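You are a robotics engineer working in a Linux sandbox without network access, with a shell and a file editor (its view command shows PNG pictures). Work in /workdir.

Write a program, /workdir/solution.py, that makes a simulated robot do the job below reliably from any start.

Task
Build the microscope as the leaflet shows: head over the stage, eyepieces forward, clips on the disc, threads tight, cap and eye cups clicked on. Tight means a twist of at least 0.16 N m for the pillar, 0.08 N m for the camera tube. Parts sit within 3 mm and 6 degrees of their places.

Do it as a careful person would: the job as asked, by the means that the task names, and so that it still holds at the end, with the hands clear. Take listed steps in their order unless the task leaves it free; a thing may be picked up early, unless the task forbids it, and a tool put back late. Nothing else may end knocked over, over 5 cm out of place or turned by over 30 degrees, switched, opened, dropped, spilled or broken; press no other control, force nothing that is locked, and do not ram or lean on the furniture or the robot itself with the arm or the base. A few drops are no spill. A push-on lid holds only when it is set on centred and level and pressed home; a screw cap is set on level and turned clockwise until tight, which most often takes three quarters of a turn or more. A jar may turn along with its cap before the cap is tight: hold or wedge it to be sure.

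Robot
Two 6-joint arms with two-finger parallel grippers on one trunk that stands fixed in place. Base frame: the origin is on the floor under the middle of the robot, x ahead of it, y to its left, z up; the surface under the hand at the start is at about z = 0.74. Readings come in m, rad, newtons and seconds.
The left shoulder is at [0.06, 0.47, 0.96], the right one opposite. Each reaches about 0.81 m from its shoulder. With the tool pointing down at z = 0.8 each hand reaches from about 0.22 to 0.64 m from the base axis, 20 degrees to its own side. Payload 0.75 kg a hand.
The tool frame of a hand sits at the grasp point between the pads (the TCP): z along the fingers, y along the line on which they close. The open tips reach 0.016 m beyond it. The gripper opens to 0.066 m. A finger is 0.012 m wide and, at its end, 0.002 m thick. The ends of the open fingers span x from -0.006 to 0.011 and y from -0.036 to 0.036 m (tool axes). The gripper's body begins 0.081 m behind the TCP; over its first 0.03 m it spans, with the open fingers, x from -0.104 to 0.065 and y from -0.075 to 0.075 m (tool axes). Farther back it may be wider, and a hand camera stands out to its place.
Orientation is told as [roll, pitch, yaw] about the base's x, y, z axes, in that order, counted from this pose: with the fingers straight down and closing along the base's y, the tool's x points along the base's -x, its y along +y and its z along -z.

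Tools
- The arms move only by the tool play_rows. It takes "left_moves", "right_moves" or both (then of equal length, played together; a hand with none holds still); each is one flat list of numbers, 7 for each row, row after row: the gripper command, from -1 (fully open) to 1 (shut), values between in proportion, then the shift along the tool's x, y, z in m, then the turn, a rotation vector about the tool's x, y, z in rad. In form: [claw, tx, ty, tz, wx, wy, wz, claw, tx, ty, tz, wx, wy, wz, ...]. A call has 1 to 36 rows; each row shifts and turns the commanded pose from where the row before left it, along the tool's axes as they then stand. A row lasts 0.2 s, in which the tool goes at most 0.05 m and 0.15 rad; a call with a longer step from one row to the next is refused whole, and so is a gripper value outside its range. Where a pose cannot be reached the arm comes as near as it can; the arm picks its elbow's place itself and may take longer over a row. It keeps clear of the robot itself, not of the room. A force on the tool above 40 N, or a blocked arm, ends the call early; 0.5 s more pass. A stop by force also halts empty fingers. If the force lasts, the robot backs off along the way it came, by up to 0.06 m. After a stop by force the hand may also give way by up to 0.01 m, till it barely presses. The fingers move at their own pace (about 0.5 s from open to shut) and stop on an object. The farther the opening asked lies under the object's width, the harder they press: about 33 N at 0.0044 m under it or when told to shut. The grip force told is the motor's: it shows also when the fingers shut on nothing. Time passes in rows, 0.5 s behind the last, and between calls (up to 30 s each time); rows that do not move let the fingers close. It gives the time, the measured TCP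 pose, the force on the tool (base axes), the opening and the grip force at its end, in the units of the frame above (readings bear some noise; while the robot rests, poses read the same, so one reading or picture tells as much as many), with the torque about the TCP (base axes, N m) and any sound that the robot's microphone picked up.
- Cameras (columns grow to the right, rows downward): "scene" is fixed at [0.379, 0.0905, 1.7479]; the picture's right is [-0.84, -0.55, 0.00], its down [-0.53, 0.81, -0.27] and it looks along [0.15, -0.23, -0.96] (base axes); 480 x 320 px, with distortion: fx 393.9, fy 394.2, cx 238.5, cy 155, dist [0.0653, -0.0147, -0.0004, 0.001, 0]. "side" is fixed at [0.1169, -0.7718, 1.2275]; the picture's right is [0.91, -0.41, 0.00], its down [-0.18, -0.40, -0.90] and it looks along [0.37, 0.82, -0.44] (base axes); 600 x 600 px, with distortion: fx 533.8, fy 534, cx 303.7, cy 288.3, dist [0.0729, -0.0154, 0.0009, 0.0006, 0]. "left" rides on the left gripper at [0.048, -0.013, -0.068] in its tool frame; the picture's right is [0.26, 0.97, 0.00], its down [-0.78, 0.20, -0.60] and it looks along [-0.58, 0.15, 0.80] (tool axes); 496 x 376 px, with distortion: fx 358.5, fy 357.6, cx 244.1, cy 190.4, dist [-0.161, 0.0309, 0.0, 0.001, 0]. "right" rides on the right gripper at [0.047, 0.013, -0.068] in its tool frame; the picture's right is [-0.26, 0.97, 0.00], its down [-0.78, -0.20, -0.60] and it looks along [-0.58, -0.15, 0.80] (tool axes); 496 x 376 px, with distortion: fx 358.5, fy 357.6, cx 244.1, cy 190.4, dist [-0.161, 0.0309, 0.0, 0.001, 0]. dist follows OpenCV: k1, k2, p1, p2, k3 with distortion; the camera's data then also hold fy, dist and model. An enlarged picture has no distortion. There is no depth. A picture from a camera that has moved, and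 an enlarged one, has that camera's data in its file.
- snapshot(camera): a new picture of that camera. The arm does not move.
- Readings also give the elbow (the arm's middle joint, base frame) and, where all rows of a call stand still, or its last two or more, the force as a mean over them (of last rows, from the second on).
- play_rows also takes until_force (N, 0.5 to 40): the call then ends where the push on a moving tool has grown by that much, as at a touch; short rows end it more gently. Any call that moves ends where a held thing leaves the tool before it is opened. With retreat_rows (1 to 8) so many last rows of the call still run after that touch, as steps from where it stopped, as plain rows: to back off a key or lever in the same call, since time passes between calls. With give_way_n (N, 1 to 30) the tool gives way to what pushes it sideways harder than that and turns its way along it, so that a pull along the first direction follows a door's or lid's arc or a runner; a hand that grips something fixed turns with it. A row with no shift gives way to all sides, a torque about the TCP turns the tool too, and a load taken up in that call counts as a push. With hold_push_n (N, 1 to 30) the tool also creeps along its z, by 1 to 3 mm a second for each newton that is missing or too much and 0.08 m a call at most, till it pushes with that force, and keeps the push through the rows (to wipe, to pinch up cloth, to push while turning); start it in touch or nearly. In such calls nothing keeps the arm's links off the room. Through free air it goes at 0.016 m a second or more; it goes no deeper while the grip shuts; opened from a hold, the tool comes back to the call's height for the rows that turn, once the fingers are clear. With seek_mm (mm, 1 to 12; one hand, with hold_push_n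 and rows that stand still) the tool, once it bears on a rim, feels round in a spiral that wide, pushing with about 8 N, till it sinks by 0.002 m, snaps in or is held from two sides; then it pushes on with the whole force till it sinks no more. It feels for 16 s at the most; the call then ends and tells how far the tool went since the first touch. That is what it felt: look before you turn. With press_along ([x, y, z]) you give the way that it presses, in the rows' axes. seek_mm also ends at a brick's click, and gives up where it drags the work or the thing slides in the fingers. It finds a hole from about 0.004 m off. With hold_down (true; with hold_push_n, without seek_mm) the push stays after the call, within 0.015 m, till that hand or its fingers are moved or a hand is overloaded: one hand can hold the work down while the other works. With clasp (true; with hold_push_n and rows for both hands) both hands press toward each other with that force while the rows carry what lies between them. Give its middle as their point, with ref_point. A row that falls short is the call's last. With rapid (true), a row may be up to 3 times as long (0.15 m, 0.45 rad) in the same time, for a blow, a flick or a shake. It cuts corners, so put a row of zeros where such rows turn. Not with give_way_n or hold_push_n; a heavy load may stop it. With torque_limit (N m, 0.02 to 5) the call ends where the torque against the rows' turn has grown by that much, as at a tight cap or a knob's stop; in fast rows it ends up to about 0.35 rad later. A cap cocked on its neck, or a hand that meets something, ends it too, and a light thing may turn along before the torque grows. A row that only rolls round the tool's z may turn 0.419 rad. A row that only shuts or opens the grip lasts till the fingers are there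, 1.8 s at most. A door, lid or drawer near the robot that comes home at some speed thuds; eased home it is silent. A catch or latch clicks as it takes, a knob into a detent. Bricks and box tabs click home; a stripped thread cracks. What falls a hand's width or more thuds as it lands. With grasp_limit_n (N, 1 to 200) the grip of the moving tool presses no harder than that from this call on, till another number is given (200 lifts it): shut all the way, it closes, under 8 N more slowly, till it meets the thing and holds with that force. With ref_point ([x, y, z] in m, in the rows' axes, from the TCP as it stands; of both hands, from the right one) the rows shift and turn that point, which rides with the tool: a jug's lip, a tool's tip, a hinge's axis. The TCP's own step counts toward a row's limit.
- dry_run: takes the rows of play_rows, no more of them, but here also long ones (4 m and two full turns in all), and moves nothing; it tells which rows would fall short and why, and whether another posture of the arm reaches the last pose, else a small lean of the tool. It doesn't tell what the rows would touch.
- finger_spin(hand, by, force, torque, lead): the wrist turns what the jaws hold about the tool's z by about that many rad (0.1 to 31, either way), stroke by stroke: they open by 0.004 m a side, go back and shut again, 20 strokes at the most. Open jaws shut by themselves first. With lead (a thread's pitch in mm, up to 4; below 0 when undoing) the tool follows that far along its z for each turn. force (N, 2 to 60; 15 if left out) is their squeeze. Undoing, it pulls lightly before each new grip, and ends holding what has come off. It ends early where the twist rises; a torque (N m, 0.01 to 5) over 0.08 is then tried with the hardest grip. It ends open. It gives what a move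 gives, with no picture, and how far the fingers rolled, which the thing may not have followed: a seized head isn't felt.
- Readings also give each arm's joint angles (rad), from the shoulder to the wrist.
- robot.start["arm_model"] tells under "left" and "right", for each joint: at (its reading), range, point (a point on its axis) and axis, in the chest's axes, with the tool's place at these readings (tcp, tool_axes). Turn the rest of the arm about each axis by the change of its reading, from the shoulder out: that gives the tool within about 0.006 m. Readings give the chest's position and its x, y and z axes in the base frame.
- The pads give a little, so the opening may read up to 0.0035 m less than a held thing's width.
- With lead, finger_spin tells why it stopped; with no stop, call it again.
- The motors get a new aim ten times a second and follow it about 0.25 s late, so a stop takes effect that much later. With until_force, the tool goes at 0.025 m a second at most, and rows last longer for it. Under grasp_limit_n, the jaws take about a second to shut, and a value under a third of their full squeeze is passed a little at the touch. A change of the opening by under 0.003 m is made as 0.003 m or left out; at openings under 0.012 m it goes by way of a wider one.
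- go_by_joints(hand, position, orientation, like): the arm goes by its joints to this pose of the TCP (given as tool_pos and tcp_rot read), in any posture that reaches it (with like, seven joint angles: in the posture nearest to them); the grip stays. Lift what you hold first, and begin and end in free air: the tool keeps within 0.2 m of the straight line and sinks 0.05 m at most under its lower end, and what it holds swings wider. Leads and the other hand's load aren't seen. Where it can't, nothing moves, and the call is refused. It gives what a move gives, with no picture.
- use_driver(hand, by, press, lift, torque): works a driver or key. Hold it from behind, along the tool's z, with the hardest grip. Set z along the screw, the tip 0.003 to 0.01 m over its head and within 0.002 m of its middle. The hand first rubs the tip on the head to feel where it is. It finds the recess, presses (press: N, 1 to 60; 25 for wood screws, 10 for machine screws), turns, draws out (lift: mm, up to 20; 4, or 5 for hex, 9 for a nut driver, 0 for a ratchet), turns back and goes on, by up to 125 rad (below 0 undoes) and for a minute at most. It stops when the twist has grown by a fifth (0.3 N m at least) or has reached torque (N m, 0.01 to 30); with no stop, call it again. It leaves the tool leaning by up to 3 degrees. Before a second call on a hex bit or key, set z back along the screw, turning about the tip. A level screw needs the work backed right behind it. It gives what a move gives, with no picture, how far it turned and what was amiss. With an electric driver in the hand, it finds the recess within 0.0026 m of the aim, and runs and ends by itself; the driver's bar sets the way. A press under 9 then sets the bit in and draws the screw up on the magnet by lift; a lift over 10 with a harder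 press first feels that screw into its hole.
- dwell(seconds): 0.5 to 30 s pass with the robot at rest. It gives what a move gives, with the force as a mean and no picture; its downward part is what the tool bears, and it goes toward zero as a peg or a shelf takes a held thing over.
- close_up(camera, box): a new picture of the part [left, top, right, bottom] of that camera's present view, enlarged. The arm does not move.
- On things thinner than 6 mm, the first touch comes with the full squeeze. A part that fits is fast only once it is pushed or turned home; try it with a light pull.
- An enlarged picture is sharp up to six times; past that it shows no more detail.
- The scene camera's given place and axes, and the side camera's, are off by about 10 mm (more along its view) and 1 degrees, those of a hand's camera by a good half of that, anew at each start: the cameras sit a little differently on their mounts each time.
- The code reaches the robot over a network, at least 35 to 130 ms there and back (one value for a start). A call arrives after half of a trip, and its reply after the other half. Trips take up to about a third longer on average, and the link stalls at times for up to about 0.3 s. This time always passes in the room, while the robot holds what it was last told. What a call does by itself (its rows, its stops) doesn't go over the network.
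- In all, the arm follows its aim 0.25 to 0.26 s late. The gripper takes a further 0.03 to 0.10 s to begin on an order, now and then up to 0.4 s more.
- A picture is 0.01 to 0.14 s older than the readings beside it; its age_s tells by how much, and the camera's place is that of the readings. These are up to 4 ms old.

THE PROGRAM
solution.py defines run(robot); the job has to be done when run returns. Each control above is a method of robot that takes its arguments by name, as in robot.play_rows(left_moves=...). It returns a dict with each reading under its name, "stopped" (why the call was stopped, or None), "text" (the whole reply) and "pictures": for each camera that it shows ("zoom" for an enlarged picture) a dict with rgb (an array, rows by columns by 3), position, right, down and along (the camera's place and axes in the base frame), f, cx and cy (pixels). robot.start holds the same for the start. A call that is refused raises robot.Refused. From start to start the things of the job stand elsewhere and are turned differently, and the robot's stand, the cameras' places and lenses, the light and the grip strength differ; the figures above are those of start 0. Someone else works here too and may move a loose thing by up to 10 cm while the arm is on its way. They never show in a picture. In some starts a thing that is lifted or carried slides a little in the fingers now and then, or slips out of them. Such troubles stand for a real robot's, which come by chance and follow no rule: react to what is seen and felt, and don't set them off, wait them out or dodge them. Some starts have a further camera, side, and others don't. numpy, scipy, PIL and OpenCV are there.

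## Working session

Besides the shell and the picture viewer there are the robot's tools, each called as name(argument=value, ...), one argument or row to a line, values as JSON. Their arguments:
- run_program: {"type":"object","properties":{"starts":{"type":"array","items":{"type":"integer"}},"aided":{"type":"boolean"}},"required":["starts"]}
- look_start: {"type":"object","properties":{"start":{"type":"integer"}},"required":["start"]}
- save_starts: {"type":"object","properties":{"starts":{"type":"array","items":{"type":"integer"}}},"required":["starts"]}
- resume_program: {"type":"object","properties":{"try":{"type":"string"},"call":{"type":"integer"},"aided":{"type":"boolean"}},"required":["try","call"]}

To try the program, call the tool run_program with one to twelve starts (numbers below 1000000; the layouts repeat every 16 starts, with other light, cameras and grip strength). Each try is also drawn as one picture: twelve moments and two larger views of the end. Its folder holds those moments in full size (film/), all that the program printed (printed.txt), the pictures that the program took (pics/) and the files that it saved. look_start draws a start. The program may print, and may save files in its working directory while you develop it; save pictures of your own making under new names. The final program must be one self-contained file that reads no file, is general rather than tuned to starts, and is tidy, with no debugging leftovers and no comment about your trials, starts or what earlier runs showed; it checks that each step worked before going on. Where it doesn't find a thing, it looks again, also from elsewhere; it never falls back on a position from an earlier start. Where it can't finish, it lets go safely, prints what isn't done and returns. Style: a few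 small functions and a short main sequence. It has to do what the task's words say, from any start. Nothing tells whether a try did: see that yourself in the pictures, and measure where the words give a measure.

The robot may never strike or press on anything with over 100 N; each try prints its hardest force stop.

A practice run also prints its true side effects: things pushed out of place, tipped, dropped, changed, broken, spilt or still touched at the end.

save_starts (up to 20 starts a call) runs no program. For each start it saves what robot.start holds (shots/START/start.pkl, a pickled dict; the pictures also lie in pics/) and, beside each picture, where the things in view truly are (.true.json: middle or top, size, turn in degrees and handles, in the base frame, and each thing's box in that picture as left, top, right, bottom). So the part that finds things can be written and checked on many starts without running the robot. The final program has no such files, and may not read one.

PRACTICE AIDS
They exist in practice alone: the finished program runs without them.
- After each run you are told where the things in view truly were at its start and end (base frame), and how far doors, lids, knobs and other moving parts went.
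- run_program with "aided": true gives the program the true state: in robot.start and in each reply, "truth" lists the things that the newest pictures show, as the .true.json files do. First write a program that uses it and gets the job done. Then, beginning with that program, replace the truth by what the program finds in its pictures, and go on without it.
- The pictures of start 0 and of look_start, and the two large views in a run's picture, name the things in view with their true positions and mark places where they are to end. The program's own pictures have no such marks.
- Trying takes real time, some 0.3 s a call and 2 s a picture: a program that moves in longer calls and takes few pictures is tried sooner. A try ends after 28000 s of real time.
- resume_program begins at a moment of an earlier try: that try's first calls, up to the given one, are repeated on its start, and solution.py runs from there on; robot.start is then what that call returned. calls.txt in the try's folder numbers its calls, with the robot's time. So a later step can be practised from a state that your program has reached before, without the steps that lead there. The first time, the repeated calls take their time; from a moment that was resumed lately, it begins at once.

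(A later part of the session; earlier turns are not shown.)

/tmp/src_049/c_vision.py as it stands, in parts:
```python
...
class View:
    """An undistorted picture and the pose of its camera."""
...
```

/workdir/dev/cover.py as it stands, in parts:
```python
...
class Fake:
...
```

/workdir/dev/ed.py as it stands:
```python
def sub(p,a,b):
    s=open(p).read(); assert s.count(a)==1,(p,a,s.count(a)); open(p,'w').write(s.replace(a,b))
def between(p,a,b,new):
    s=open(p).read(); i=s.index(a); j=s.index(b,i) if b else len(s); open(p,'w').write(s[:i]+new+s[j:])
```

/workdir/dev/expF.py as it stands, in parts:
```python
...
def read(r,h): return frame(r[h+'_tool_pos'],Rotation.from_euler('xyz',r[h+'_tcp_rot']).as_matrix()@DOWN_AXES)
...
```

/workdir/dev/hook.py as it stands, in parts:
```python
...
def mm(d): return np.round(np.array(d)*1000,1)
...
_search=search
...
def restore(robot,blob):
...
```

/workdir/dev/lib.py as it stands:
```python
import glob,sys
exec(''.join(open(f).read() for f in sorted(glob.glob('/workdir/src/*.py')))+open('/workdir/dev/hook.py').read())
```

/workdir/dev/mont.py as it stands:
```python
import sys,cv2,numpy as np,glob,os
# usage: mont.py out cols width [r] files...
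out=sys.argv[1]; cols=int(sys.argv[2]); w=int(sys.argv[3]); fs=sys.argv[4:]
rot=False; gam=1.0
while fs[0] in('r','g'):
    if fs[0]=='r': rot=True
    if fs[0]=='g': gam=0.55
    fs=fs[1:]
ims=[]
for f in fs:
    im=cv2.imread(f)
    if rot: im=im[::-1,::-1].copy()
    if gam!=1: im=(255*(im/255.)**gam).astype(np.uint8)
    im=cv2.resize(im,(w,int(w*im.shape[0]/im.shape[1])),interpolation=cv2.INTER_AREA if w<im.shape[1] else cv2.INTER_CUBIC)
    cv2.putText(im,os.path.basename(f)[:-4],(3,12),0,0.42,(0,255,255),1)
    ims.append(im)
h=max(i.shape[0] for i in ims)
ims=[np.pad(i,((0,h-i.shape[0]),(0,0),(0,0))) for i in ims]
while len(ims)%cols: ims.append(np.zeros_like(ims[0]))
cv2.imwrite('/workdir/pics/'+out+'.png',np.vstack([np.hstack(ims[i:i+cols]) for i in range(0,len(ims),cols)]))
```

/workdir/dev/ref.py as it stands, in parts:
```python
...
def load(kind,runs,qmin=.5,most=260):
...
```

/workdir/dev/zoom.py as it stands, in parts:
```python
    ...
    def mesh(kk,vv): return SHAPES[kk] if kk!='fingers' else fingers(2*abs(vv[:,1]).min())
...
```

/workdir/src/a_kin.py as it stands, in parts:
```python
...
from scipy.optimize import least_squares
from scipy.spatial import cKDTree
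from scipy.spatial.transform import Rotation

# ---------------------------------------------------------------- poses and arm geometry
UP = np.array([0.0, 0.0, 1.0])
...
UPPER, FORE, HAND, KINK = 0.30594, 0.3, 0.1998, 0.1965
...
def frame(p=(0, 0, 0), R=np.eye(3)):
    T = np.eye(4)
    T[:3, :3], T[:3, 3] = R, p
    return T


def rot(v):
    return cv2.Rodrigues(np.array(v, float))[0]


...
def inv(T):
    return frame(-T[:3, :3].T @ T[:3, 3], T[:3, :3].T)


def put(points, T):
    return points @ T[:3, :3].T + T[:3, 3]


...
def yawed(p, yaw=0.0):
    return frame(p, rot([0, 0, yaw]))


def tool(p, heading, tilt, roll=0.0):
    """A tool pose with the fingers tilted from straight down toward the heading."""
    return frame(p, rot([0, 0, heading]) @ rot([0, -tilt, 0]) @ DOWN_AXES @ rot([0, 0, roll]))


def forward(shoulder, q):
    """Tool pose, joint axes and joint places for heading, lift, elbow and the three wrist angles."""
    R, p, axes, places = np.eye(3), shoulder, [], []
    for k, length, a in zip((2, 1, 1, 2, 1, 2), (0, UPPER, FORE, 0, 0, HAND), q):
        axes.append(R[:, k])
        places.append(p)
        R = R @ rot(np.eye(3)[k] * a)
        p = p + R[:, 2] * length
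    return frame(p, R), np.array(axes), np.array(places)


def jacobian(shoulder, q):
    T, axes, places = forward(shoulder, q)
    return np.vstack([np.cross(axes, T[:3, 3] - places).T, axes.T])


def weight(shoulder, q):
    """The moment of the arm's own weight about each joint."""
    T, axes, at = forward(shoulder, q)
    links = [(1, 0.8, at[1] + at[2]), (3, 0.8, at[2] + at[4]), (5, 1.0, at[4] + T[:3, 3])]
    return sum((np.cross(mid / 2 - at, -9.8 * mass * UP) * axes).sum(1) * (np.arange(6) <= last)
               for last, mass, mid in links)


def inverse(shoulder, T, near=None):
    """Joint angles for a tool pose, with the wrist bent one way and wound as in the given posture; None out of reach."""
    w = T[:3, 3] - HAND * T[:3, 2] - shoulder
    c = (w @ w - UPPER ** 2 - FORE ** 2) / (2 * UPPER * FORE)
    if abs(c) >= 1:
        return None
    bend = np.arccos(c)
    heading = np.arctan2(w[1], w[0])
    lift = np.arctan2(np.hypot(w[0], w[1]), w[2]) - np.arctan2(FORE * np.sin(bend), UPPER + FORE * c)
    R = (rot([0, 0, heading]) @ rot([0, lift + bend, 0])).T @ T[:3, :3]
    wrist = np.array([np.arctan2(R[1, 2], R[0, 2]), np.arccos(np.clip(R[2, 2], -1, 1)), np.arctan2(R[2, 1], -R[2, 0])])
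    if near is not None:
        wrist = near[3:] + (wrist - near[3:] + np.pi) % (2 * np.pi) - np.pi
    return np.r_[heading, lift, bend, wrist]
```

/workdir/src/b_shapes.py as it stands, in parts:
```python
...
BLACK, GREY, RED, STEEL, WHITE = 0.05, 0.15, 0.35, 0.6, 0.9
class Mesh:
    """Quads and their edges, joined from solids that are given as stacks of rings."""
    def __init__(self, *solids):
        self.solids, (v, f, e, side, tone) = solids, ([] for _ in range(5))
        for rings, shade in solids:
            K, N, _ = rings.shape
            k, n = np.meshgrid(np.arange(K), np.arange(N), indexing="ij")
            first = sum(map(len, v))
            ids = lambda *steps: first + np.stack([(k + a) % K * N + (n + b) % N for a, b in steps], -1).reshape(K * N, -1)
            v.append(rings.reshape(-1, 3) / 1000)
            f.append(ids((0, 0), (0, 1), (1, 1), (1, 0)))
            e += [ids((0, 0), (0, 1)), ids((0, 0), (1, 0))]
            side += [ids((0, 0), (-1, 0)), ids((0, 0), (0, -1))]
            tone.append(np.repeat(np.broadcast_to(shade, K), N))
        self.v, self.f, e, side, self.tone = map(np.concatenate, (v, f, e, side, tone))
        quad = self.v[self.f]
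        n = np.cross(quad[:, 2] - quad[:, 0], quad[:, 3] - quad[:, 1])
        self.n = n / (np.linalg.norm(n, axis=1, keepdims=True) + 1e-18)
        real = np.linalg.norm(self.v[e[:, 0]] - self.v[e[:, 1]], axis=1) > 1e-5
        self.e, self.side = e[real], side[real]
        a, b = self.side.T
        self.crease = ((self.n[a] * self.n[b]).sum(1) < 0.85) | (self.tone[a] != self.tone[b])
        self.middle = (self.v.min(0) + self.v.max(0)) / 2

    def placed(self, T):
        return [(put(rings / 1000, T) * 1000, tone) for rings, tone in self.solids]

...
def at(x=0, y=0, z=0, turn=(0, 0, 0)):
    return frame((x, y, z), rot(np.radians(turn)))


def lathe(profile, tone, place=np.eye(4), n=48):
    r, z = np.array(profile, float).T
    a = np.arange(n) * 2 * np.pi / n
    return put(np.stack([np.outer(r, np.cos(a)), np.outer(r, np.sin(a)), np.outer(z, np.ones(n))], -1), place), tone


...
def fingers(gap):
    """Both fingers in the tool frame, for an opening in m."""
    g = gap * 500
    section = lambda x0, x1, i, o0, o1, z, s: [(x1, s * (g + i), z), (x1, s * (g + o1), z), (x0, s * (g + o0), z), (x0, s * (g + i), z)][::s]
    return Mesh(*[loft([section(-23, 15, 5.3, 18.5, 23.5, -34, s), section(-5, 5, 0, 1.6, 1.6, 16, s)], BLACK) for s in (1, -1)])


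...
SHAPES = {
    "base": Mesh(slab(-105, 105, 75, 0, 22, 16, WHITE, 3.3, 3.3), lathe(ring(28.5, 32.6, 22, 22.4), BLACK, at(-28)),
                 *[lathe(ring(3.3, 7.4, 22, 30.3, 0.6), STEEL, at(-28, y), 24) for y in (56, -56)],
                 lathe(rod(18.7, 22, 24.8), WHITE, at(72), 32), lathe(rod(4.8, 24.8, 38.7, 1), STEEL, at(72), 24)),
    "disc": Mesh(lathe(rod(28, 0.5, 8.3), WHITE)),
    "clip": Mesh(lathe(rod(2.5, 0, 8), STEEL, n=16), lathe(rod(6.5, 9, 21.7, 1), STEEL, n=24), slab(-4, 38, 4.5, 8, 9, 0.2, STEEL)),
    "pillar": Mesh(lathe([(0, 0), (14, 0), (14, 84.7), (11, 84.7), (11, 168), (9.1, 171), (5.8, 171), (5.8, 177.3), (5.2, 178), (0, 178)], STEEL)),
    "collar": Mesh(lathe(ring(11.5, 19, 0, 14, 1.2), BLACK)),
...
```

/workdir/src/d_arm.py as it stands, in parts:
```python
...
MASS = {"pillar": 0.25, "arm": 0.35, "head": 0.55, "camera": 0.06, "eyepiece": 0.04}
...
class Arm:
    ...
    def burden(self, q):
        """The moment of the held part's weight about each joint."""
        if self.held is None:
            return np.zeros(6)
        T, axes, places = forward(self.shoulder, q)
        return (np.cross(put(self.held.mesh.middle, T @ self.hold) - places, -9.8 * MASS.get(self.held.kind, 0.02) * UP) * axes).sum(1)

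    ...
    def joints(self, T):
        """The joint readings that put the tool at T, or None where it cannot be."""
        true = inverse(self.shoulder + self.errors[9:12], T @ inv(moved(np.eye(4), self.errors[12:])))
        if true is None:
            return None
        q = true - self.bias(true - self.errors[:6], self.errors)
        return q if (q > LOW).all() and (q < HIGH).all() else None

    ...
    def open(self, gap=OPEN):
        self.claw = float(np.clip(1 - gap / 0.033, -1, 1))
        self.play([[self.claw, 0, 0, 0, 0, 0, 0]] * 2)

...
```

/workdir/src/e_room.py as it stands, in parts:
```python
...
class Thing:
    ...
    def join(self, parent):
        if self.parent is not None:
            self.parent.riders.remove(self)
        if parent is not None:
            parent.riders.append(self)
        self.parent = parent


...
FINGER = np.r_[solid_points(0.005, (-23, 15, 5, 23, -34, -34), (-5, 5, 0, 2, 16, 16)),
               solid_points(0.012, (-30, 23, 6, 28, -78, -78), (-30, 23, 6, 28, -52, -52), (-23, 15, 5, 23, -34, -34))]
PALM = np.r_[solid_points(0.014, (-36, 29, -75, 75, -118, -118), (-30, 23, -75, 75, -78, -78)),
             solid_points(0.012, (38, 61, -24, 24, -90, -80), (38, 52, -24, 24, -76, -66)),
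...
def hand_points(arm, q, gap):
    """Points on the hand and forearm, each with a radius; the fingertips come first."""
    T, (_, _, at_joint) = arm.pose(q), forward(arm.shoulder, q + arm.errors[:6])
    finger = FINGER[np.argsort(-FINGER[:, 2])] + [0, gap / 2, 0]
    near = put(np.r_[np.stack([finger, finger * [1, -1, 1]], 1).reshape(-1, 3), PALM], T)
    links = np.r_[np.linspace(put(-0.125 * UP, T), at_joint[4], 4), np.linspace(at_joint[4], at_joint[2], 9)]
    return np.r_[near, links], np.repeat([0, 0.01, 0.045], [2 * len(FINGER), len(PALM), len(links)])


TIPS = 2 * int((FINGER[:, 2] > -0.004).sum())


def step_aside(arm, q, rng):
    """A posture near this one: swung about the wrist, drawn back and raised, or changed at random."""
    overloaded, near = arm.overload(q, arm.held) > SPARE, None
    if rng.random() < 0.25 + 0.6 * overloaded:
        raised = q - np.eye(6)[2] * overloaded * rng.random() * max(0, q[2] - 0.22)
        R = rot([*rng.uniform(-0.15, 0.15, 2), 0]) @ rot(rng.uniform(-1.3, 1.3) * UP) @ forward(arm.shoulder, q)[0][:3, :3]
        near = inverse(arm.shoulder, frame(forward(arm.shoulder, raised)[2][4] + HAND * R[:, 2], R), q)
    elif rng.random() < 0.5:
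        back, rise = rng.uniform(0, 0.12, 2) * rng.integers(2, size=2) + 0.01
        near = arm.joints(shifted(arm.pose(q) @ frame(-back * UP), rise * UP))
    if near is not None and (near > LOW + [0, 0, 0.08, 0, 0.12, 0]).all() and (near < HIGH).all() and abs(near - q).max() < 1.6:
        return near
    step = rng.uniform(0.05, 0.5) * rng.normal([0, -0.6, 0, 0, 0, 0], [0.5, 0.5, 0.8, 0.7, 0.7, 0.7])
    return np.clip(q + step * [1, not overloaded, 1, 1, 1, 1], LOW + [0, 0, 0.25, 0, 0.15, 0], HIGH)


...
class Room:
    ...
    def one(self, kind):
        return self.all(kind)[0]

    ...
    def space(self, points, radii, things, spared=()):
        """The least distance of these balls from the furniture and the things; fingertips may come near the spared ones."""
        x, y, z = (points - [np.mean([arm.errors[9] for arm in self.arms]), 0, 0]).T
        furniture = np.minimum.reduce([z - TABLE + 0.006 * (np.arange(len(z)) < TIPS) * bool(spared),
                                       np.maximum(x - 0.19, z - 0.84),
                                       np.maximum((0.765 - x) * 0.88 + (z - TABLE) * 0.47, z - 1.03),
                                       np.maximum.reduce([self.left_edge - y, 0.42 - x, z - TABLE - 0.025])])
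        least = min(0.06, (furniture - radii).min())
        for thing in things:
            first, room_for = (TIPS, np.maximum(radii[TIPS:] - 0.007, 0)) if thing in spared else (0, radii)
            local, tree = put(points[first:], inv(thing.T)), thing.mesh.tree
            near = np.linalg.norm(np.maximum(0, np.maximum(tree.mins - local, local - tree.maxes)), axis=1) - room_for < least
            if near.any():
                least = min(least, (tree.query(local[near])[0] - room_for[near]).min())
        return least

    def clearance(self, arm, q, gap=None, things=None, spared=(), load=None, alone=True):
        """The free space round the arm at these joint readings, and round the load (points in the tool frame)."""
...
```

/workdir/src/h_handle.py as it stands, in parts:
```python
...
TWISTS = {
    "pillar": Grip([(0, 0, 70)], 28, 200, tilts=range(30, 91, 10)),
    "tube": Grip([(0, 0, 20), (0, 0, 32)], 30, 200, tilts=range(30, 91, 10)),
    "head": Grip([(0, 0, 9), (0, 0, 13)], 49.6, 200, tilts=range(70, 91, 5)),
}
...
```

View /workdir/pics/m.png

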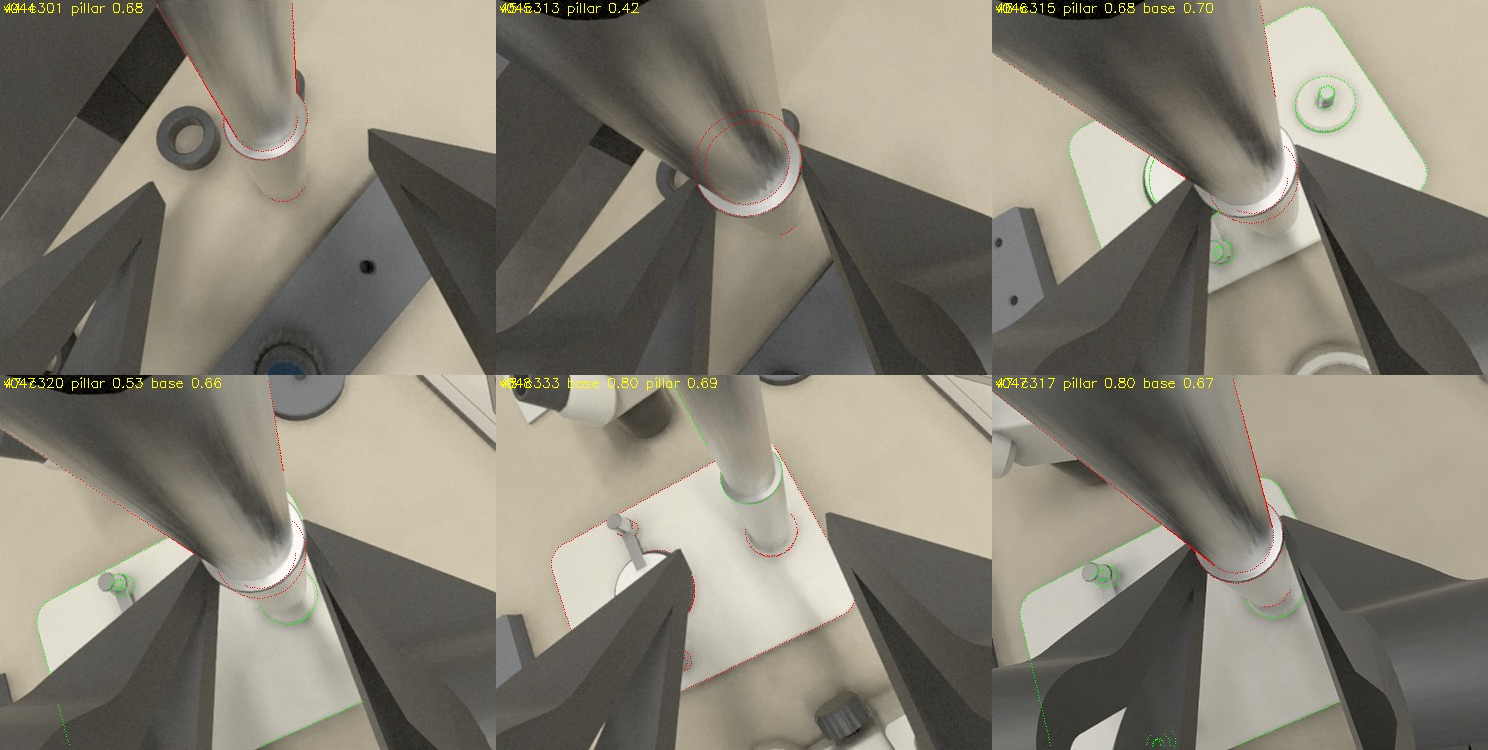

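```bash
cd /workdir; for s in 32 33 34 35 36 37 38 39 40 41 42; do echo "## $s"; awk '/STEP pillar$/{f=1} /STEP stop/{f=0} f' runs/051_start$s/log.txt | grep -E "drive|OFFSET|turn pil|TRUE|stroke" | sed 's/  */ /g; s/\[ /[/g; s/^\[[0-9]* [0-9]*s\]//; s/ stroke [0-9]*//; s/F \[.*//' | tr -d '\n' | sed 's/ drive 5 of 8.0 2 N[^]]*]//' | cut -c1-520; echo; done
```

```text
## 32
 drive 7 of 8.0 2 N got 2.9 [1.9 -1.7 -2.6 0.1 -0.3 -0. ]  drive 5 of 8.2 5 N got 8.6 [-0.9 -1.9 -9.8 -0.4 0.2 -0.1]  OFFSET pillar [0. 0.5 3.2 0. -0.1 0. ] turn pillar right [69. 5.] 40.0  0.07 0.14 0.07 0.06 0.03 0.07 0.10 0.09 0.07 0.10 0.08 0.08 0.10 0.07 0.09 0.35 TRUE pil(0 0 0) twists [0.07 0.09 0.35 0.34]

## 33
 drive 6 of 8.0 2 N got 1.3 [0.8 -1.2 -0.9 -0.2 0. 0.1]  drive 5 of 7.7 5 N got 8.6 [0.2 -1.1 -8.6 0.1 0.1 -0.2]  OFFSET pillar [0.1 -0. 4.5 0.2 -0. 0. ] turn pillar right [68. 4.] 40.0  0.06 0.11 0.11 0.13 0.00 0.08 0.11 0.10 0.08 0.08 0.09 0.14 0.13 0.14 0.11 0.07 0.53 TRUE pil(0 0 0) twists [0.11 0.07 0.53 0.52]

## 34
 drive 10 of 8.3 5 N got 7.5 [1.8 0.8 -7.3 -0.2 -0.4 0.3]  OFFSET pillar [0.1 -0. 4.7 -0.2 -0.2 0.7] turn pillar left [-12. -60.] 40.0  0.07 0.11 0.05 0.08 0.07 0.08 0.05 0.05 0.12 0.05 0.07 0.08 0.06 0.05 0.08 0.04 0.07 0.07 0.07 0.02 0.09 0.24 TRUE pil(0 0 0) twists [0.02 0.09 0.24 0.47]

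## 35
  drive 5 of 7.3 5 N got 8.3 [0.3 -1.6 -8.1 0.1 -0. -0.2]  OFFSET pillar [0.7 0.1 2.8 0.1 -0. -0.2] turn pillar right [68. 4.] 40.0  0.07 0.07 0.06 0.11 0.05 0.06 0.06 0.06 0.02 0.06 0.07 0.08 0.06 0.07 0.07 0.04 0.57 TRUE pil(1 -1 0) twists [0.07 0.04 0.57 0.55]

## 36
 drive 9 of 7.2 5 N got 7.1 [-0.5 -0.2 -6.9 -0.3 -0.5 -0.2]  OFFSET pillar [-0.2 -0.9 4.3 -0. -0.2 -0.2] turn pillar right [78. 14.] 40.0  0.11 0.12 0.11 0.11 0.10 0.12 0.12 0.09 0.09 0.11 0.11 0.15 0.10 0.08 0.10 0.36 TRUE pil(0 -1 0) twists [0.08 0.1 0.36 0.33]

## 37
 drive 8 of 8.0 2 N got 4.2 [1.3 -2. -4.2 -0.2 -0.3 -0.2]  drive 5 of 8.1 5 N got 9.3 [0.6 -2.4 -9.1 -0.1 -0. -0.2]  OFFSET pillar [0.5 0.2 3.5 0.2 -0. -0.3] turn pillar right [67. 3.] 40.0  0.09 0.06 0.04 0.08 0.11 0.08 0.06 0.07 0.04 0.08 0.08 0.08 0.10 0.08 0.10 0.06 0.26 TRUE pil(0 0 0) twists [0.1 0.06 0.26 0.27]

## 38
  drive 5 of 7.1 5 N got 7.4 [-0.4 -1.6 -7.9 0.2 0.2 -0.2]  OFFSET pillar [0.1 0. 5.1 0.2 0.1 0. ] turn pillar right [68. 12.] 40.0  0.09 0.06 0.09 0.11 0.09 0.09 0.11 0.08 0.11 0.08 0.11 0.07 0.10 0.11 0.07 0.09 0.09 0.38 TRUE pil(-1 0 0) twists [0.09 0.09 0.38 0.4 ]

## 39
 drive 5 of 8.1 5 N got 8.5 [-0.4 1.9 -7.9 -0.2 -0.1 -0.1]  OFFSET pillar [-0.2 0.1 4.9 -0.4 0.1 0.1] turn pillar right [69. 5.] 30.0  0.05 0.09 0.09 0.09 0.11 0.07 0.08 0.07 0.09 0.06 0.07 0.09 0.09 0.12 0.08 0.24 TRUE pil(0 0 0) twists [0.12 0.08 0.24 0.21]

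## 40
  drive 5 of 8.0 5 N got 9.0 [0.3 -1.5 -9.2 -0.3 0.2 -0.6]  OFFSET pillar [0.4 0.4 3.3 0.3 -0.2 -0.3] turn pillar right [70. 46.] 80.0  0.11 0.12 0.12 0.11 0.17 0.11 0.18 0.20 0.19 0.25 TRUE pil(0 0 4) twists [0.2 0.19 0.25 0.31]

## 41
 drive 6 of 8.0 2 N got 1.9 [0.3 -1.4 -1.6 0.2 -0.1 -0. ]  drive 7 of 8.1 5 N got 10.4 [1.3 -0.6 -10.3 0. 0.2 -0.4]  OFFSET pillar [0.5 0.3 3.5 0.6 0. -0.5] turn pillar right [72. 48.] 80.0  0.11 0.09 0.08 0.15 0.15 0.15 0.21 0.20 0.22 0.26 TRUE pil(0 0 4) twists [0.2 0.22 0.26 0.34]

## 42
 drive 7 of 8.0 2 N got 3.0 [1.9 -0.1 -2.9 -0. -0.1 0.5]  drive 14 of 7.3 5 N got 3.3 [0.2 -0.7 -2.7 0.2 -0.2 0.1]  drive 15 of 8.1 5 N got 4.1 [2. -0.5 -3.8 0.1 -0.1 -0.1]  drive 13 of 5.7 5 N got 1.9 [1.2 -0.7 -1.2 0.2 -0.1 0.1]   drive 10 of 7.3 5 N got 6.7 [0.6 -0. -6.4 -0.3 -0.1 -0.1]  OFFSET pillar [0.5 0.2 3.5 0.1 -0.2 -0.2] turn pillar right [28. 4.] 70.0  0.15 0.11 0.12 0.16 0.16 0.16 0.14 0.13 0.14 0.11 0.14 0.16 0.13 0.12 0.14 0.16 0.16 0.16 0.12 0.12 0.14 0.13 0.12 0.14 0.15 0.11 0.14 0.14 0.14 0.16 0.1
```

```bash
cd /workdir; for s in 40 41; do awk '/turn pillar/{f=1} /STEP stop/{f=0} f' runs/051_start$s/log.txt | grep -v run_up | sed 's/  */ /g; s/\[ /[/g' | grep -v stroke | cut -c1-120; done; for s in 32 33 35 37 38; do echo "## $s"; awk '/STEP camera tube$/{f=1} /STEP camera$/{f=0} f' runs/051_start$s/log.txt | grep -E "drive|OFFSET|turn |TRUE|stroke" | sed 's/  */ /g; s/\[ /[/g; s/^\[[0-9]* [0-9]*s\]//; s/ stroke [0-9]*//; s/F \[.*//' | tr -d '\n' | cut -c1-520; echo; done
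```

```text
[585 847s] turn pillar right [70. 46.] 80.0 
[589 863s] locate pillar v79 q0.80 [-0.6 0.2 -0.3 -0. -0.1 -0. ] at [619.2 -32.8 770.6]
[591 866s] locate pillar v80 q0.82 [0.2 0.6 -0. -0. -0. -0. ] at [619.4 -32.2 770.6]
[600 876s] feed 8 miss [-0.3 -0.2 0.7] [0.4 -0. 0.4] F [-4.1 -2.4 1.7]
[606 885s] locate base v81 q0.00 [0. 0. 0. 0. 0. 0.] at [548. -42.4 740.7]
[612 895s] locate base v82 q0.00 [0. 0. 0. 0. 0. 0.] at [548. -42.4 740.7]
[618 906s] locate base v83 q0.00 [0. 0. 0. 0. 0. 0.] at [548. -42.4 740.7]
[624 916s] locate base v84 q0.00 [0. 0. 0. 0. 0. 0.] at [548. -42.4 740.7]
[630 926s] locate base v85 q0.00 [0. 0. 0. 0. 0. 0.] at [548. -42.4 740.7]
[636 936s] locate base v86 q0.00 [0. 0. 0. 0. 0. 0.] at [548. -42.4 740.7]
[642 946s] locate base v87 q0.00 [0. 0. 0. 0. 0. 0.] at [548. -42.4 740.7]
[648 956s] locate base v88 q0.00 [0. 0. 0. 0. 0. 0.] at [548. -42.4 740.7]
[654 966s] locate base v89 q0.00 [0. 0. 0. 0. 0. 0.] at [548. -42.4 740.7]
[660 976s] locate base v90 q0.00 [0. 0. 0. 0. 0. 0.] at [548. -42.4 740.7]
[666 986s] locate base v91 q0.00 [0. 0. 0. 0. 0. 0.] at [548. -42.4 740.7]
[670 992s] TRUE pil(0 0 4) twists [0.2 0.19 0.25 0.31]
[670 992s] CHECKPOINT pillar call 670
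[348 552s] turn pillar right [72. 48.] 80.0 
[352 570s] locate pillar v53 q0.68 [0.4 0.7 0.2 0.1 0.1 0. ] at [598.3 -19.1 770.9]
[354 572s] locate pillar v54 q0.67 [-1. 0. -0.5 0.1 0. 0. ] at [597.3 -19.1 770.4]
[363 582s] feed 8 miss [-0.9 -0.4 0.7] [0.4 0. -0.1] F [-3.3 -3.4 2.5]
[369 592s] locate base v55 q0.00 [0. 0. 0. 0. 0. 0.] at [525.9 -26.6 740.1]
[375 642s] locate base v56 q0.00 [0. 0. 0. 0. 0. 0.] at [525.9 -26.6 740.1]
[381 651s] locate base v57 q0.00 [0. 0. 0. 0. 0. 0.] at [525.9 -26.6 740.1]
[387 660s] locate base v58 q0.00 [0. 0. 0. 0. 0. 0.] at [525.9 -26.6 740.1]
[393 668s] locate base v59 q0.00 [0. 0. 0. 0. 0. 0.] at [525.9 -26.6 740.1]
[399 677s] locate base v60 q0.00 [0. 0. 0. 0. 0. 0.] at [525.9 -26.6 740.1]
[405 685s] locate base v61 q0.00 [0. 0. 0. 0. 0. 0.] at [525.9 -26.6 740.1]
[411 694s] locate base v62 q0.00 [0. 0. 0. 0. 0. 0.] at [525.9 -26.6 740.1]
[417 702s] locate base v63 q0.00 [0. 0. 0. 0. 0. 0.] at [525.9 -26.6 740.1]
[423 711s] locate base v64 q0.00 [0. 0. 0. 0. 0. 0.] at [525.9 -26.6 740.1]
[429 720s] locate base v65 q0.00 [0. 0. 0. 0. 0. 0.] at [525.9 -26.6 740.1]
[433 724s] TRUE pil(0 0 4) twists [0.2 0.22 0.26 0.34]
[433 724s] CHECKPOINT pillar call 433
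## 32
 drive 4 of 6.7 4 N got 6.8 [-0.3 0.2 -6.8 0.5 -0.1 -0.3]  OFFSET tube [0.2 0.1 2. 0.3 0.2 -0.6] turn head left [-55. -87.] 85.0  turn tube right [74. 10.] 40.0  0.08 0.06 0.09 0.10 0.09 0.05 0.13 0.07 0.08 0.09 0.08 0.05 0.07 0.10 0.04 0.16 0.47 TRUE hea(-1 -2 -3 y-1) tub(-1 -2 -2) twists [0.04 0.16 0.47 0.46]

## 33
 drive 9 of 5.5 4 N got 5.3 [1. 1.1 -5.1 -0.3 -0.6 0.4]  OFFSET tube [0.4 0.4 1.7 0.2 -0.1 0.4] turn head left [-11. -43.] 75.0  turn tube right [90. 26.] 30.0  0.05 0.05 0.05 0.02 0.08 0.06 0.06 0.06 0.05 0.05 0.03 0.03 0.03 0.02 0.04 0.06 0.47 turn head right [27. -29.] 80.0  0.42 TRUE hea(0 1 -3 y0) tub(-1 0 -2) twists [0.04 0.06 0.47 0.42]

## 35
 drive 8 of 4.8 4 N got 4.6 [0.1 3.3 -4.6 0.5 -0.5 0.4]  OFFSET tube [1. -0. 1.1 0.5 0.1 0.4] turn head left [-3. -43.] 80.0  turn tube right [91. 27.] 40.0  0.01 0.04 0.07 0.04 0.03 0.08 0.04 0.06 0.08 0.11 0.05 0.00 0.10 0.07 0.04 0.49 turn head right [28. -28.] 70.0  0.19 TRUE hea(1 1 -3 y0) tub(-1 0 -2) twists [0.07 0.04 0.49 0.19]

## 37
 drive 7 of 4.9 4 N got 4.9 [0.7 0. -4.8 0.1 -0.2 0.3]  OFFSET tube [0.3 0.3 2. -0.1 0.2 0. ] turn head left [-57. -81.] 80.0 ^ turn tube right [72. 8.] 40.0  0.08 0.05 0.10 0.08 0.07 0.05 0.06 0.07 0.10 0.09 0.07 0.07 0.07 0.07 0.08 0.17 turn head right [32. -24.] 70.0  0.38 TRUE hea(-1 1 -4 y-1) tub(-1 1 -2) twists [0.07 0.08 0.17 0.38]

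## 38
 drive 10 of 6.9 4 N got 6.9 [0.7 0.9 -6.8 0.4 -0.3 0.1]  OFFSET tube [0.2 0.4 1.8 -0.1 0.1 -0.1] turn head left [-1. -41.] 80.0  turn tube right [97. 33.] 40.0  0.07 0.04 0.06 0.07 0.06 0.06 0.08 0.07 0.03 0.02 0.05 0.01 0.04 0.05 0.01 0.01 0.40 turn head right [34. -14.] 80.0  0.36 TRUE hea(0 2 -3 y0) tub(0 1 -2) twists [0.01 0.01 0.4 0.36]
```

```bash
cd /workdir; cat dev/off.py; cat > dev/cp.py <<'P'
# load a checkpoint offline: exec(open('dev/cp.py').read()); room=cp('runs/..../cp_x.pkl')
exec(open('/workdir/dev/cover.py').read().split("def setup")[0])
import builtins
print=builtins.print
def log(*a): builtins.print(*a)
def cp(f):
    r=Fake(0); r.Refused=KeyError
    return restore(r,base64.b64encode(zlib.compress(open(f,'rb').read())))
P
cat > /tmp/t.py <<'P'
exec(open('/workdir/dev/cp.py').read())
for s in (32,40,41,42):
    room=cp('runs/051_start%d/cp_pillar.pkl'%s); thing=room.one('pillar'); grip=TWISTS['pillar']; print(s,mm(thing.T[:3,3]))
    for arm in room.arms:
      for tilt in np.radians((30,40,50,60,70,80)):
        grasp=tool(grip.points[0],0,tilt,0)@frame(-0.008*UP); o=''
        for a in np.arctan2(*(thing.T[:3,3]-arm.shoulder)[1::-1])+np.radians(range(80,-81,-8)):
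            P=[arm.joints(yawed(thing.T[:3,3],a)@grasp@frame(-b*UP)) for b in (0,.06)]
            if max(map(strain,P))>4: o+='.' if P[0] is None else 'e' if P[0][2]<.45 else 'w' if min(p[4] for p in P if p is not None)<.3 else 's'
            elif min(room.clearance(arm,q,grip.opening,spared=[thing,thing.parent]) for q in P)<.004: o+='c'
            else: o+='O'
        print(' ',arm.name[0],round(np.degrees(tilt)),o,end='')
      print()
P
python /tmp/t.py
```

```text
exec(open('/workdir/dev/cover.py').read().split("if __name__")[0])
def log(*a): pass
def load_cp(p): return restore(None,base64.b64encode(zlib.compress(open(p,'rb').read())))
def load_trace(r): return pickle.load(open(glob.glob('/workdir/runs/%s*'%r)[0]+'/trace.pkl','rb'))
deg=lambda q:np.degrees(q).round().astype(int).tolist()
def who(room,arm,q,gap=None):
    pts,rad=hand_points(arm,q,arm.gap if gap is None else gap)
    out={t.kind:round(1000*(t.mesh.tree.query(put(pts,inv(t.T)))[0]-rad).min()) for t in room.things}
    out['furn']=round(1000*room.space(pts,rad,[]))
    return {k:v for k,v in sorted(out.items(),key=lambda kv:kv[1])[:4]}
32 [623.4 -47.4 767.1]
  r 30 .......eOOOOOO.......  r 40 .....OOOOOOOOOOO.....  r 50 ....eOOOOwwwOOOOO....  r 60 ....sOOOOw.wOOOOO....  r 70 ....sOOOOO.OOOOOs....  r 80 .....cOOOO.sOOcO.....
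  l 30 .....................  l 40 .....................  l 50 .....................  l 60 ..........w..........  l 70 .........w...........  l 80 .....................
40 [619.5 -33.4 767.6]
  r 30 .....................  r 40 .......eOOOOOO.......  r 50 ......OOOOOOOOOe.....  r 60 .....sOOOw.wOOOO.....  r 70 .....sOOOO.OOOOs.....  r 80 ......cccO.scOO......
  l 30 .....................  l 40 .....................  l 50 .....................  l 60 .........www.........  l 70 .........w.w.........  l 80 .........s.s.........
41 [597.5 -20.1 767.3]
  r 30 .....................  r 40 .......eOOOOOO.......  r 50 ......OOOOOOOOO......  r 60 .....sOOOw.wOOOs.....  r 70 .....sOOOO.OOOOs.....  r 80 ......ccOc.sccO......
  l 30 .....................  l 40 .....................  l 50 ........eOcce........  l 60 .......scwwwcs.......  l 70 .......scw.wcs.......  l 80 .......scc.cc........
42 [670.2 -28.9 767.2]
  r 30 .....................  r 40 ........eOOOe........  r 50 ......eOOOOOOOe......  r 60 ......OOOw.wOOO......  r 70 ......OOOO.OOOO......  r 80 ......scOs.cOOs......
  l 30 .....................  l 40 .....................  l 50 .....................  l 60 .........wwws........  l 70 ........sw.ws........  l 80 .........s.ss........
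```

```bash
cd /workdir; cat > /tmp/e1.py <<'P'
exec(open('/workdir/dev/ed.py').read())
A,B,C,D,E,F,G,H,I,J=['/workdir/src/%s.py'%n for n in 'a_kin b_shapes c_vision d_arm e_room f_calib g_survey h_handle i_build j_main'.split()]
sub(A,'from scipy.spatial import cKDTree\n','from scipy.spatial import cKDTree\nfrom scipy.spatial.distance import cdist\n')
sub(A,'''    T = np.eye(4)
    T[:3, :3], T[:3, 3] = R, p
    return T
''','''    T = np.zeros((4, 4))
    T[:3, :3], T[:3, 3], T[3, 3] = R, p, 1
    return T


def cross(a, b):
    return a[..., [1, 2, 0]] * b[..., [2, 0, 1]] - a[..., [2, 0, 1]] * b[..., [1, 2, 0]]
''')
sub(A,'''    for k, length, a in zip((2, 1, 1, 2, 1, 2), (0, UPPER, FORE, 0, 0, HAND), q):
        axes.append(R[:, k])
        places.append(p)
        R = R @ rot(np.eye(3)[k] * a)
''','''    for k, length, c, s in zip((2, 1, 1, 2, 1, 2), (0, UPPER, FORE, 0, 0, HAND), np.cos(q).tolist(), np.sin(q).tolist()):
        axes.append(R[:, k])
        places.append(p)
        R = R.dot(((c, -s, 0), (s, c, 0), (0, 0, 1)) if k == 2 else ((c, 0, s), (0, 1, 0), (-s, 0, c)))
''')
sub(A,'np.vstack([np.cross(axes,','np.vstack([cross(axes,')
between(A,'    links = [(1, 0.8','\n\n\ndef inverse','''    middles = np.array([at[1] + at[2], at[2] + at[4], at[4] + T[:3, 3]]) / 2
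    carried = np.array([[0.8], [0.8], [1.0]]) * (np.arange(6) <= [[1], [3], [5]])
    return (carried * cross(axes, middles[:, None] - at)[..., 2]).sum(0) * -9.8''')
sub(D,'''(np.cross(put(self.held.mesh.middle, T @ self.hold) - places, -9.8 * MASS.get(self.held.kind, 0.02) * UP) * axes).sum(1)''',
      '''-9.8 * MASS.get(self.held.kind, 0.02) * cross(axes, put(self.held.mesh.middle, T @ self.hold) - places)[:, 2]''')
sub(B,'''        self.middle = (self.v.min(0) + self.v.max(0)) / 2
''','''        self.middle = (self.v.min(0) + self.v.max(0)) / 2
        self.radius = np.linalg.norm(self.v - self.middle, axis=1).max()
''')
sub(B,'''lathe([(0, 0), (14, 0), (14, 84.7), (11, 84.7), (11, 168), (9.1, 171), (5.8, 171), (5.8, 177.3), (5.2, 178), (0, 178)], STEEL)),''',
'''lathe([(0, 0), *((14, z) for z in np.linspace(0, 84.7, 4)), *((11, z) for z in np.linspace(84.7, 168, 6)),
                          (9.1, 171), (5.8, 171), (5.8, 177.3), (5.2, 178), (0, 178)], STEEL)),''')
sub(E,'''        for thing in things:
            first, room_for''','''        centres = np.reshape([put(thing.mesh.middle, thing.T) for thing in things], (-1, 3))
        for thing, distance in zip(things, (cdist(centres, points) - radii).min(1)):
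            if distance - thing.mesh.radius > least:
                continue
            first, room_for''')
sub(E,'''    finger = FINGER[np.argsort(-FINGER[:, 2])] + [0, gap / 2, 0]
''','''    finger = FINGER + [0, gap / 2, 0]
''')
sub(E,'''PALM = np.r_[''','''FINGER = FINGER[np.argsort(-FINGER[:, 2])]
TIPS = 2 * int((FINGER[:, 2] > -0.004).sum())
PALM = np.r_[''')
sub(E,'''TIPS = 2 * int((FINGER[:, 2] > -0.004).sum())


def step_aside''','''def step_aside''')
P
python /tmp/e1.py; cat > /tmp/t.py <<'P'
import glob,numpy as np,time
old={}; exec(''.join(open(f).read() for f in sorted(glob.glob('/workdir/src_bak_051/*.py'))),old)
new={}; exec(''.join(open(f).read() for f in sorted(glob.glob('/workdir/src/*.py'))),new)
q=np.random.rand(6); s=np.random.rand(3)
for k in ('weight','jacobian'):
    print(k,abs(old[k](s,q)-new[k](s,q)).max(),[round(min(__import__('timeit').repeat(lambda:m[k](s,q),number=200,repeat=3))*5e3) for m in (old,new)])
P
python /tmp/t.py; python - <<'P'
import pickle
for s in (32,33,37,38):
    V=pickle.load(open('/workdir/runs/051_start%d/views.pkl'%s,'rb')); print(s,len(V),V[50].keys())
P
for s in 32 33 34 35 36 37 38 39 40 41 42 43; do grep -h " hold " runs/051_start$s/log.txt; done | awk '{for(i=1;i<=NF;i++) if($i=="hold"){k=$(i+1); q=substr($(i+3),2); a[k]=a[k]" "q}} END{for(k in a) print k, a[k]}' | python -c "
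import sys,numpy as np
for l in sys.stdin:
    k,*v=l.split(); v=np.sort(np.array(v,float)); print(k,len(v),v[:6],np.median(v))"
```

```text
weight 8.326672684688674e-17 [126, 45]
jacobian 0.0 [79, 35]
32 143 dict_keys(['id', 'call', 'rgb', 'T', 'f', 'c', 'fits'])
33 173 dict_keys(['id', 'call', 'rgb', 'T', 'f', 'c', 'fits'])
37 185 dict_keys(['id', 'call', 'rgb', 'T', 'f', 'c', 'fits'])
38 192 dict_keys(['id', 'call', 'rgb', 'T', 'f', 'c', 'fits'])
camera 10 [0.77 0.78 0.79 0.79 0.81 0.81] 0.81
clip 78 [0.49 0.54 0.55 0.56 0.58 0.58] 0.7
cap 26 [0.5  0.74 0.77 0.77 0.78 0.79] 0.835
pillar 69 [0.4  0.41 0.41 0.42 0.42 0.43] 0.57
eyepiece 19 [0.47 0.49 0.5  0.52 0.53 0.54] 0.56
arm 35 [0.53 0.53 0.54 0.55 0.55 0.55] 0.68
tube 16 [0.73 0.73 0.74 0.77 0.78 0.79] 0.795
cup 22 [0.34 0.36 0.36 0.38 0.39 0.39] 0.43
disc 57 [0.58 0.67 0.7  0.72 0.72 0.72] 0.8
head 37 [0.38 0.38 0.38 0.38 0.39 0.47] 0.56
collar 51 [0.59 0.66 0.68 0.71 0.72 0.73] 0.77
```

```bash
cd /workdir; grep -h "hold cup" runs/051_start3[378]/log.txt | sed 's/  */ /g' | cut -c1-100; python dev/mont.py m 3 496 runs/051_start37/v17[0-2].jpg runs/051_start38/v18[0-2].jpg
```

```text
[1271 2233s] hold cup v161 q0.45 [ 0.2 -0.8 -1.2 0.4 -0.3 0. ] gap 33.3 
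[1273 2239s] hold cup v162 q0.43 [ 0. 0. 0. -0. 0. 0.] gap 33.3 UNSEEN
[1281 2249s] hold cup v163 q0.56 [-0.5 0.1 1.2 -0. 0.1 -0. ] gap 34.4 
[1340 2329s] hold cup v168 q0.47 [ 0.8 -0.5 0.1 0.3 0.2 -0. ] gap 33.6 
[1342 2335s] hold cup v169 q0.47 [ 0.1 -0.1 -0.1 -0. -0.1 0. ] gap 33.6 
[1348 2343s] hold cup v170 q0.58 [-0.1 0.7 1.1 -0.2 0. -0.1] gap 34.7 
[1343 2357s] hold cup v169 q0.39 [0. 0. 0. 0. 0. 0.] gap 33.3 UNSEEN
[1345 2359s] hold cup v170 q0.39 [0. 0. 0. 0. 0. 0.] gap 33.3 UNSEEN
[1347 2361s] hold cup v171 q0.38 [0. 0. 0. 0. 0. 0.] gap 33.3 UNSEEN
[1375 2402s] hold cup v174 q0.40 [0. 0. 0. 0. 0. 0.] gap 33.5 UNSEEN
[1377 2404s] hold cup v175 q0.41 [0. 0. 0. 0. 0. 0.] gap 33.5 UNSEEN
[1379 2407s] hold cup v176 q0.41 [0. 0. 0. 0. 0. 0.] gap 33.5 UNSEEN
[1408 2448s] hold cup v179 q0.36 [0. 0. 0. 0. 0. 0.] gap 33.0 UNSEEN
[1410 2450s] hold cup v180 q0.36 [0. 0. 0. 0. 0. 0.] gap 33.0 UNSEEN
[1412 2452s] hold cup v181 q0.34 [0. 0. 0. 0. 0. 0.] gap 33.0 UNSEEN
[1389 2517s] hold cup v173 q0.45 [ 0.9 -0.1 -1.1 0.4 0.3 0. ] gap 33.5 
[1391 2523s] hold cup v174 q0.43 [ 0. 0. 0. -0. 0. -0.] gap 33.5 UNSEEN
[1398 2532s] hold cup v175 q0.55 [-0.8 -0. 2. 0.1 0.2 0. ] gap 34.7 
[1411 2549s] hold cup v176 q0.54 [-0.1 0.1 0.3 -0.1 0.1 -0.1] gap 34.7 
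[1468 2623s] hold cup v181 q0.46 [ 1.6 0.2 0.3 0.6 -0.4 -0. ] gap 33.5 
[1470 2631s] hold cup v182 q0.43 [ 0. 0. 0. 0. 0. -0.] gap 33.5 UNSEEN
[1477 2640s] hold cup v183 q0.57 [-0.4 0.3 1.2 -0.1 0.1 -0.1] gap 34.4 
```

```bash
cd /workdir; python dev/mont.py m 3 496 g runs/051_start37/v16[89].jpg runs/051_start37/v179.jpg runs/051_start38/v17[235].jpg
```

```text
(no output)
```

View /workdir/pics/m.png

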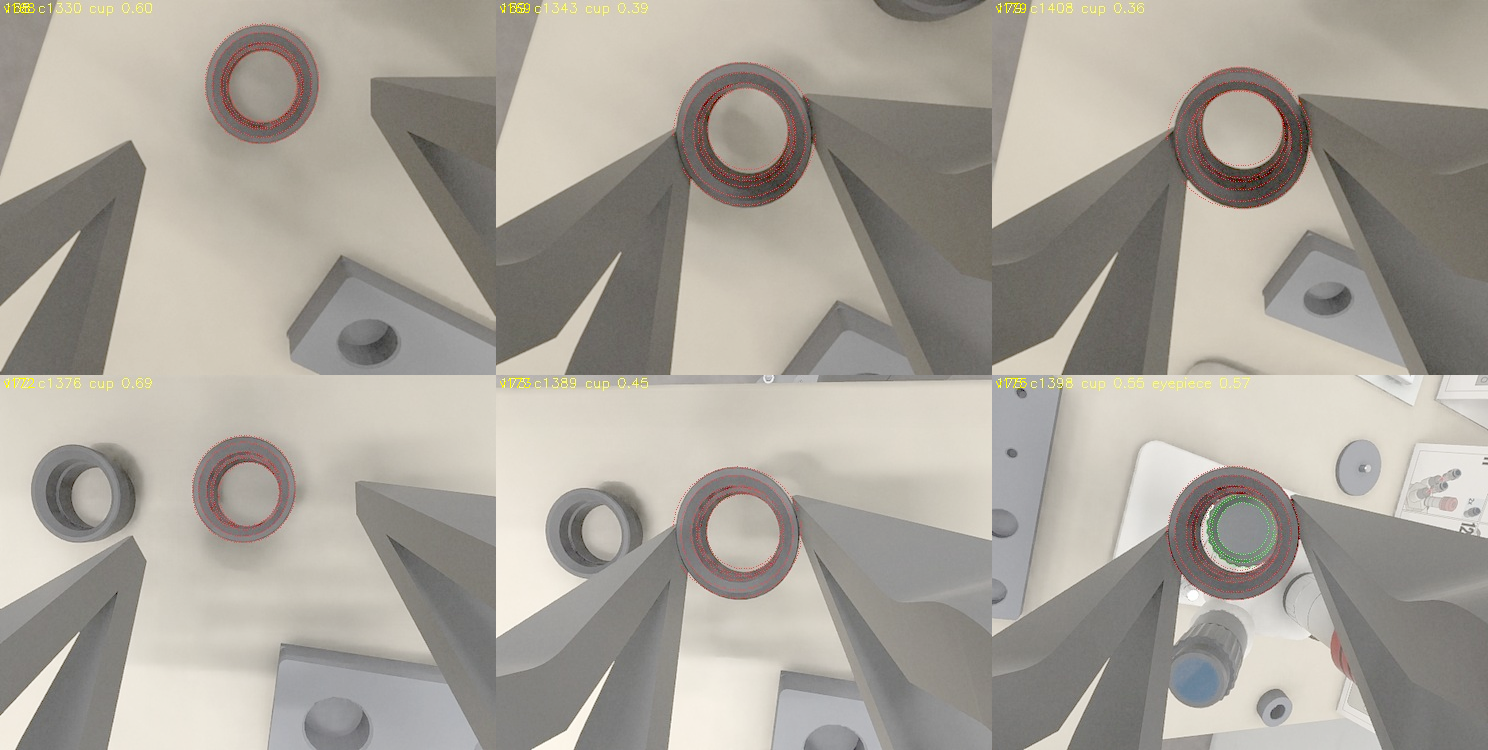

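```bash
cd /workdir; cat >> dev/cp.py <<'P'
def views(r):
    out={}
    for d in pickle.load(open(glob.glob('/workdir/runs/%s*'%r)[0]+'/views.pkl','rb')):
        T=d['T']; v=View(dict(position=T[:3,3],right=T[:3,0],down=T[:3,1],along=T[:3,2],f=d['f'],cx=d['c'][0],cy=d['c'][1],rgb=cv2.imdecode(d['rgb'],1))); v.saved=d['fits']; v.call=d['call']; out[d['id']]=v
    return out
def others_of(f): return [(fingers(2*abs(v[:,1]).min()) if k=='fingers' else SHAPES[k],T) for k,T,v in f[2]]
P
cat > /tmp/t.py <<'P'
exec(open('/workdir/dev/cp.py').read())
for r,ids in (('051_start37',(169,171,175,179,181)),('051_start38',(173,174,175,181,183)),('051_start33',(161,162,163))):
    V=views(r)
    for i in ids:
        f=V[i].saved['cup']; O=others_of(f); y=f[3][:3,:3].T@O[0][1][:3,1]; x=np.cross(y,UP); o=[]
        for ky,kx in ((1,1),(.96,1),(.94,1),(.92,1),(.94,1.02),(.94,1.04),(.92,1.02),(.92,1.04)):
            m=Mesh(*SHAPES['cup'].placed(frame(R=np.eye(3)+(ky-1)*np.outer(y,y)+(kx-1)*np.outer(x,x))))
            T,q=_search(V[i],m,[f[3]],f[4],O,.002); o.append('%.2f'%q)
        print(r[-2:],i,' '.join(o))
for r,ids in (('051_start32',(41,42,45,46,47)),('051_start33',(46,47,48))):
    V=views(r); f0=None
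    for i in ids:
        f=V[i].saved['pillar']; O=others_of(f); o=[]
        for dz in (0.004,0,-.004,-.008,-.016):
            T,q=_search(V[i],SHAPES['pillar'],[f[0]@frame(dz*UP)],[.002]*3+[.02,.02,1e-4],O,.002); o.append('%.0f:%.1f q%.2f'%(dz*1e3,1e3*(inv(f[0])@T)[2,3],q))
        print(r[-2:],i,'was %.2f'%f[1],' | '.join(o))
P
python /tmp/t.py
```

```text
37 169 0.39 0.52 0.51 0.49 0.50 0.46 0.45 0.40
37 171 0.38 0.50 0.49 0.46 0.48 0.43 0.41 0.38
37 175 0.41 0.48 0.46 0.37 0.42 0.40 0.38 0.38
37 179 0.36 0.46 0.47 0.44 0.46 0.42 0.43 0.39
37 181 0.34 0.44 0.46 0.42 0.46 0.42 0.42 0.38
38 173 0.45 0.60 0.62 0.59 0.61 0.55 0.53 0.50
38 174 0.43 0.56 0.57 0.45 0.56 0.51 0.46 0.45
38 175 0.55 0.39 0.40 0.39 0.41 0.39 0.41 0.38
38 181 0.46 0.58 0.58 0.51 0.52 0.46 0.44 0.40
38 183 0.57 0.44 0.43 0.41 0.43 0.36 0.41 0.37
33 161 0.45 0.58 0.60 0.58 0.58 0.55 0.53 0.48
33 162 0.43 0.54 0.55 0.43 0.52 0.50 0.43 0.44
33 163 0.56 0.46 0.41 0.43 0.43 0.42 0.42 0.38
32 41 was 0.48 4:4.7 q0.43 | 0:-0.0 q0.52 | -4:-2.6 q0.38 | -8:-6.6 q0.30 | -16:-16.0 q0.22
32 42 was 0.48 4:4.1 q0.31 | 0:0.0 q0.49 | -4:-2.8 q0.32 | -8:-7.9 q0.25 | -16:-16.7 q0.19
32 45 was 0.42 4:3.6 q0.53 | 0:-0.2 q0.58 | -4:-1.8 q0.48 | -8:-6.5 q0.43 | -16:-16.0 q0.41
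32 46 was 0.68 4:4.0 q0.64 | 0:-0.2 q0.69 | -4:-3.8 q0.60 | -8:-8.0 q0.48 | -16:-16.3 q0.28
32 47 was 0.53 4:3.9 q0.49 | 0:-0.2 q0.55 | -4:-3.6 q0.45 | -8:-7.7 q0.39 | -16:-16.0 q0.24
33 46 was 0.87 4:3.5 q0.76 | 0:0.0 q0.85 | -4:-1.8 q0.84 | -8:-7.7 q0.66 | -16:-15.8 q0.48
33 47 was 0.80 4:3.6 q0.69 | 0:0.1 q0.78 | -4:-2.2 q0.75 | -8:-9.1 q0.58 | -16:-15.8 q0.43
33 48 was 0.76 4:2.2 q0.66 | 0:0.2 q0.75 | -4:-2.4 q0.71 | -8:-8.3 q0.60 | -16:-16.1 q0.49
```

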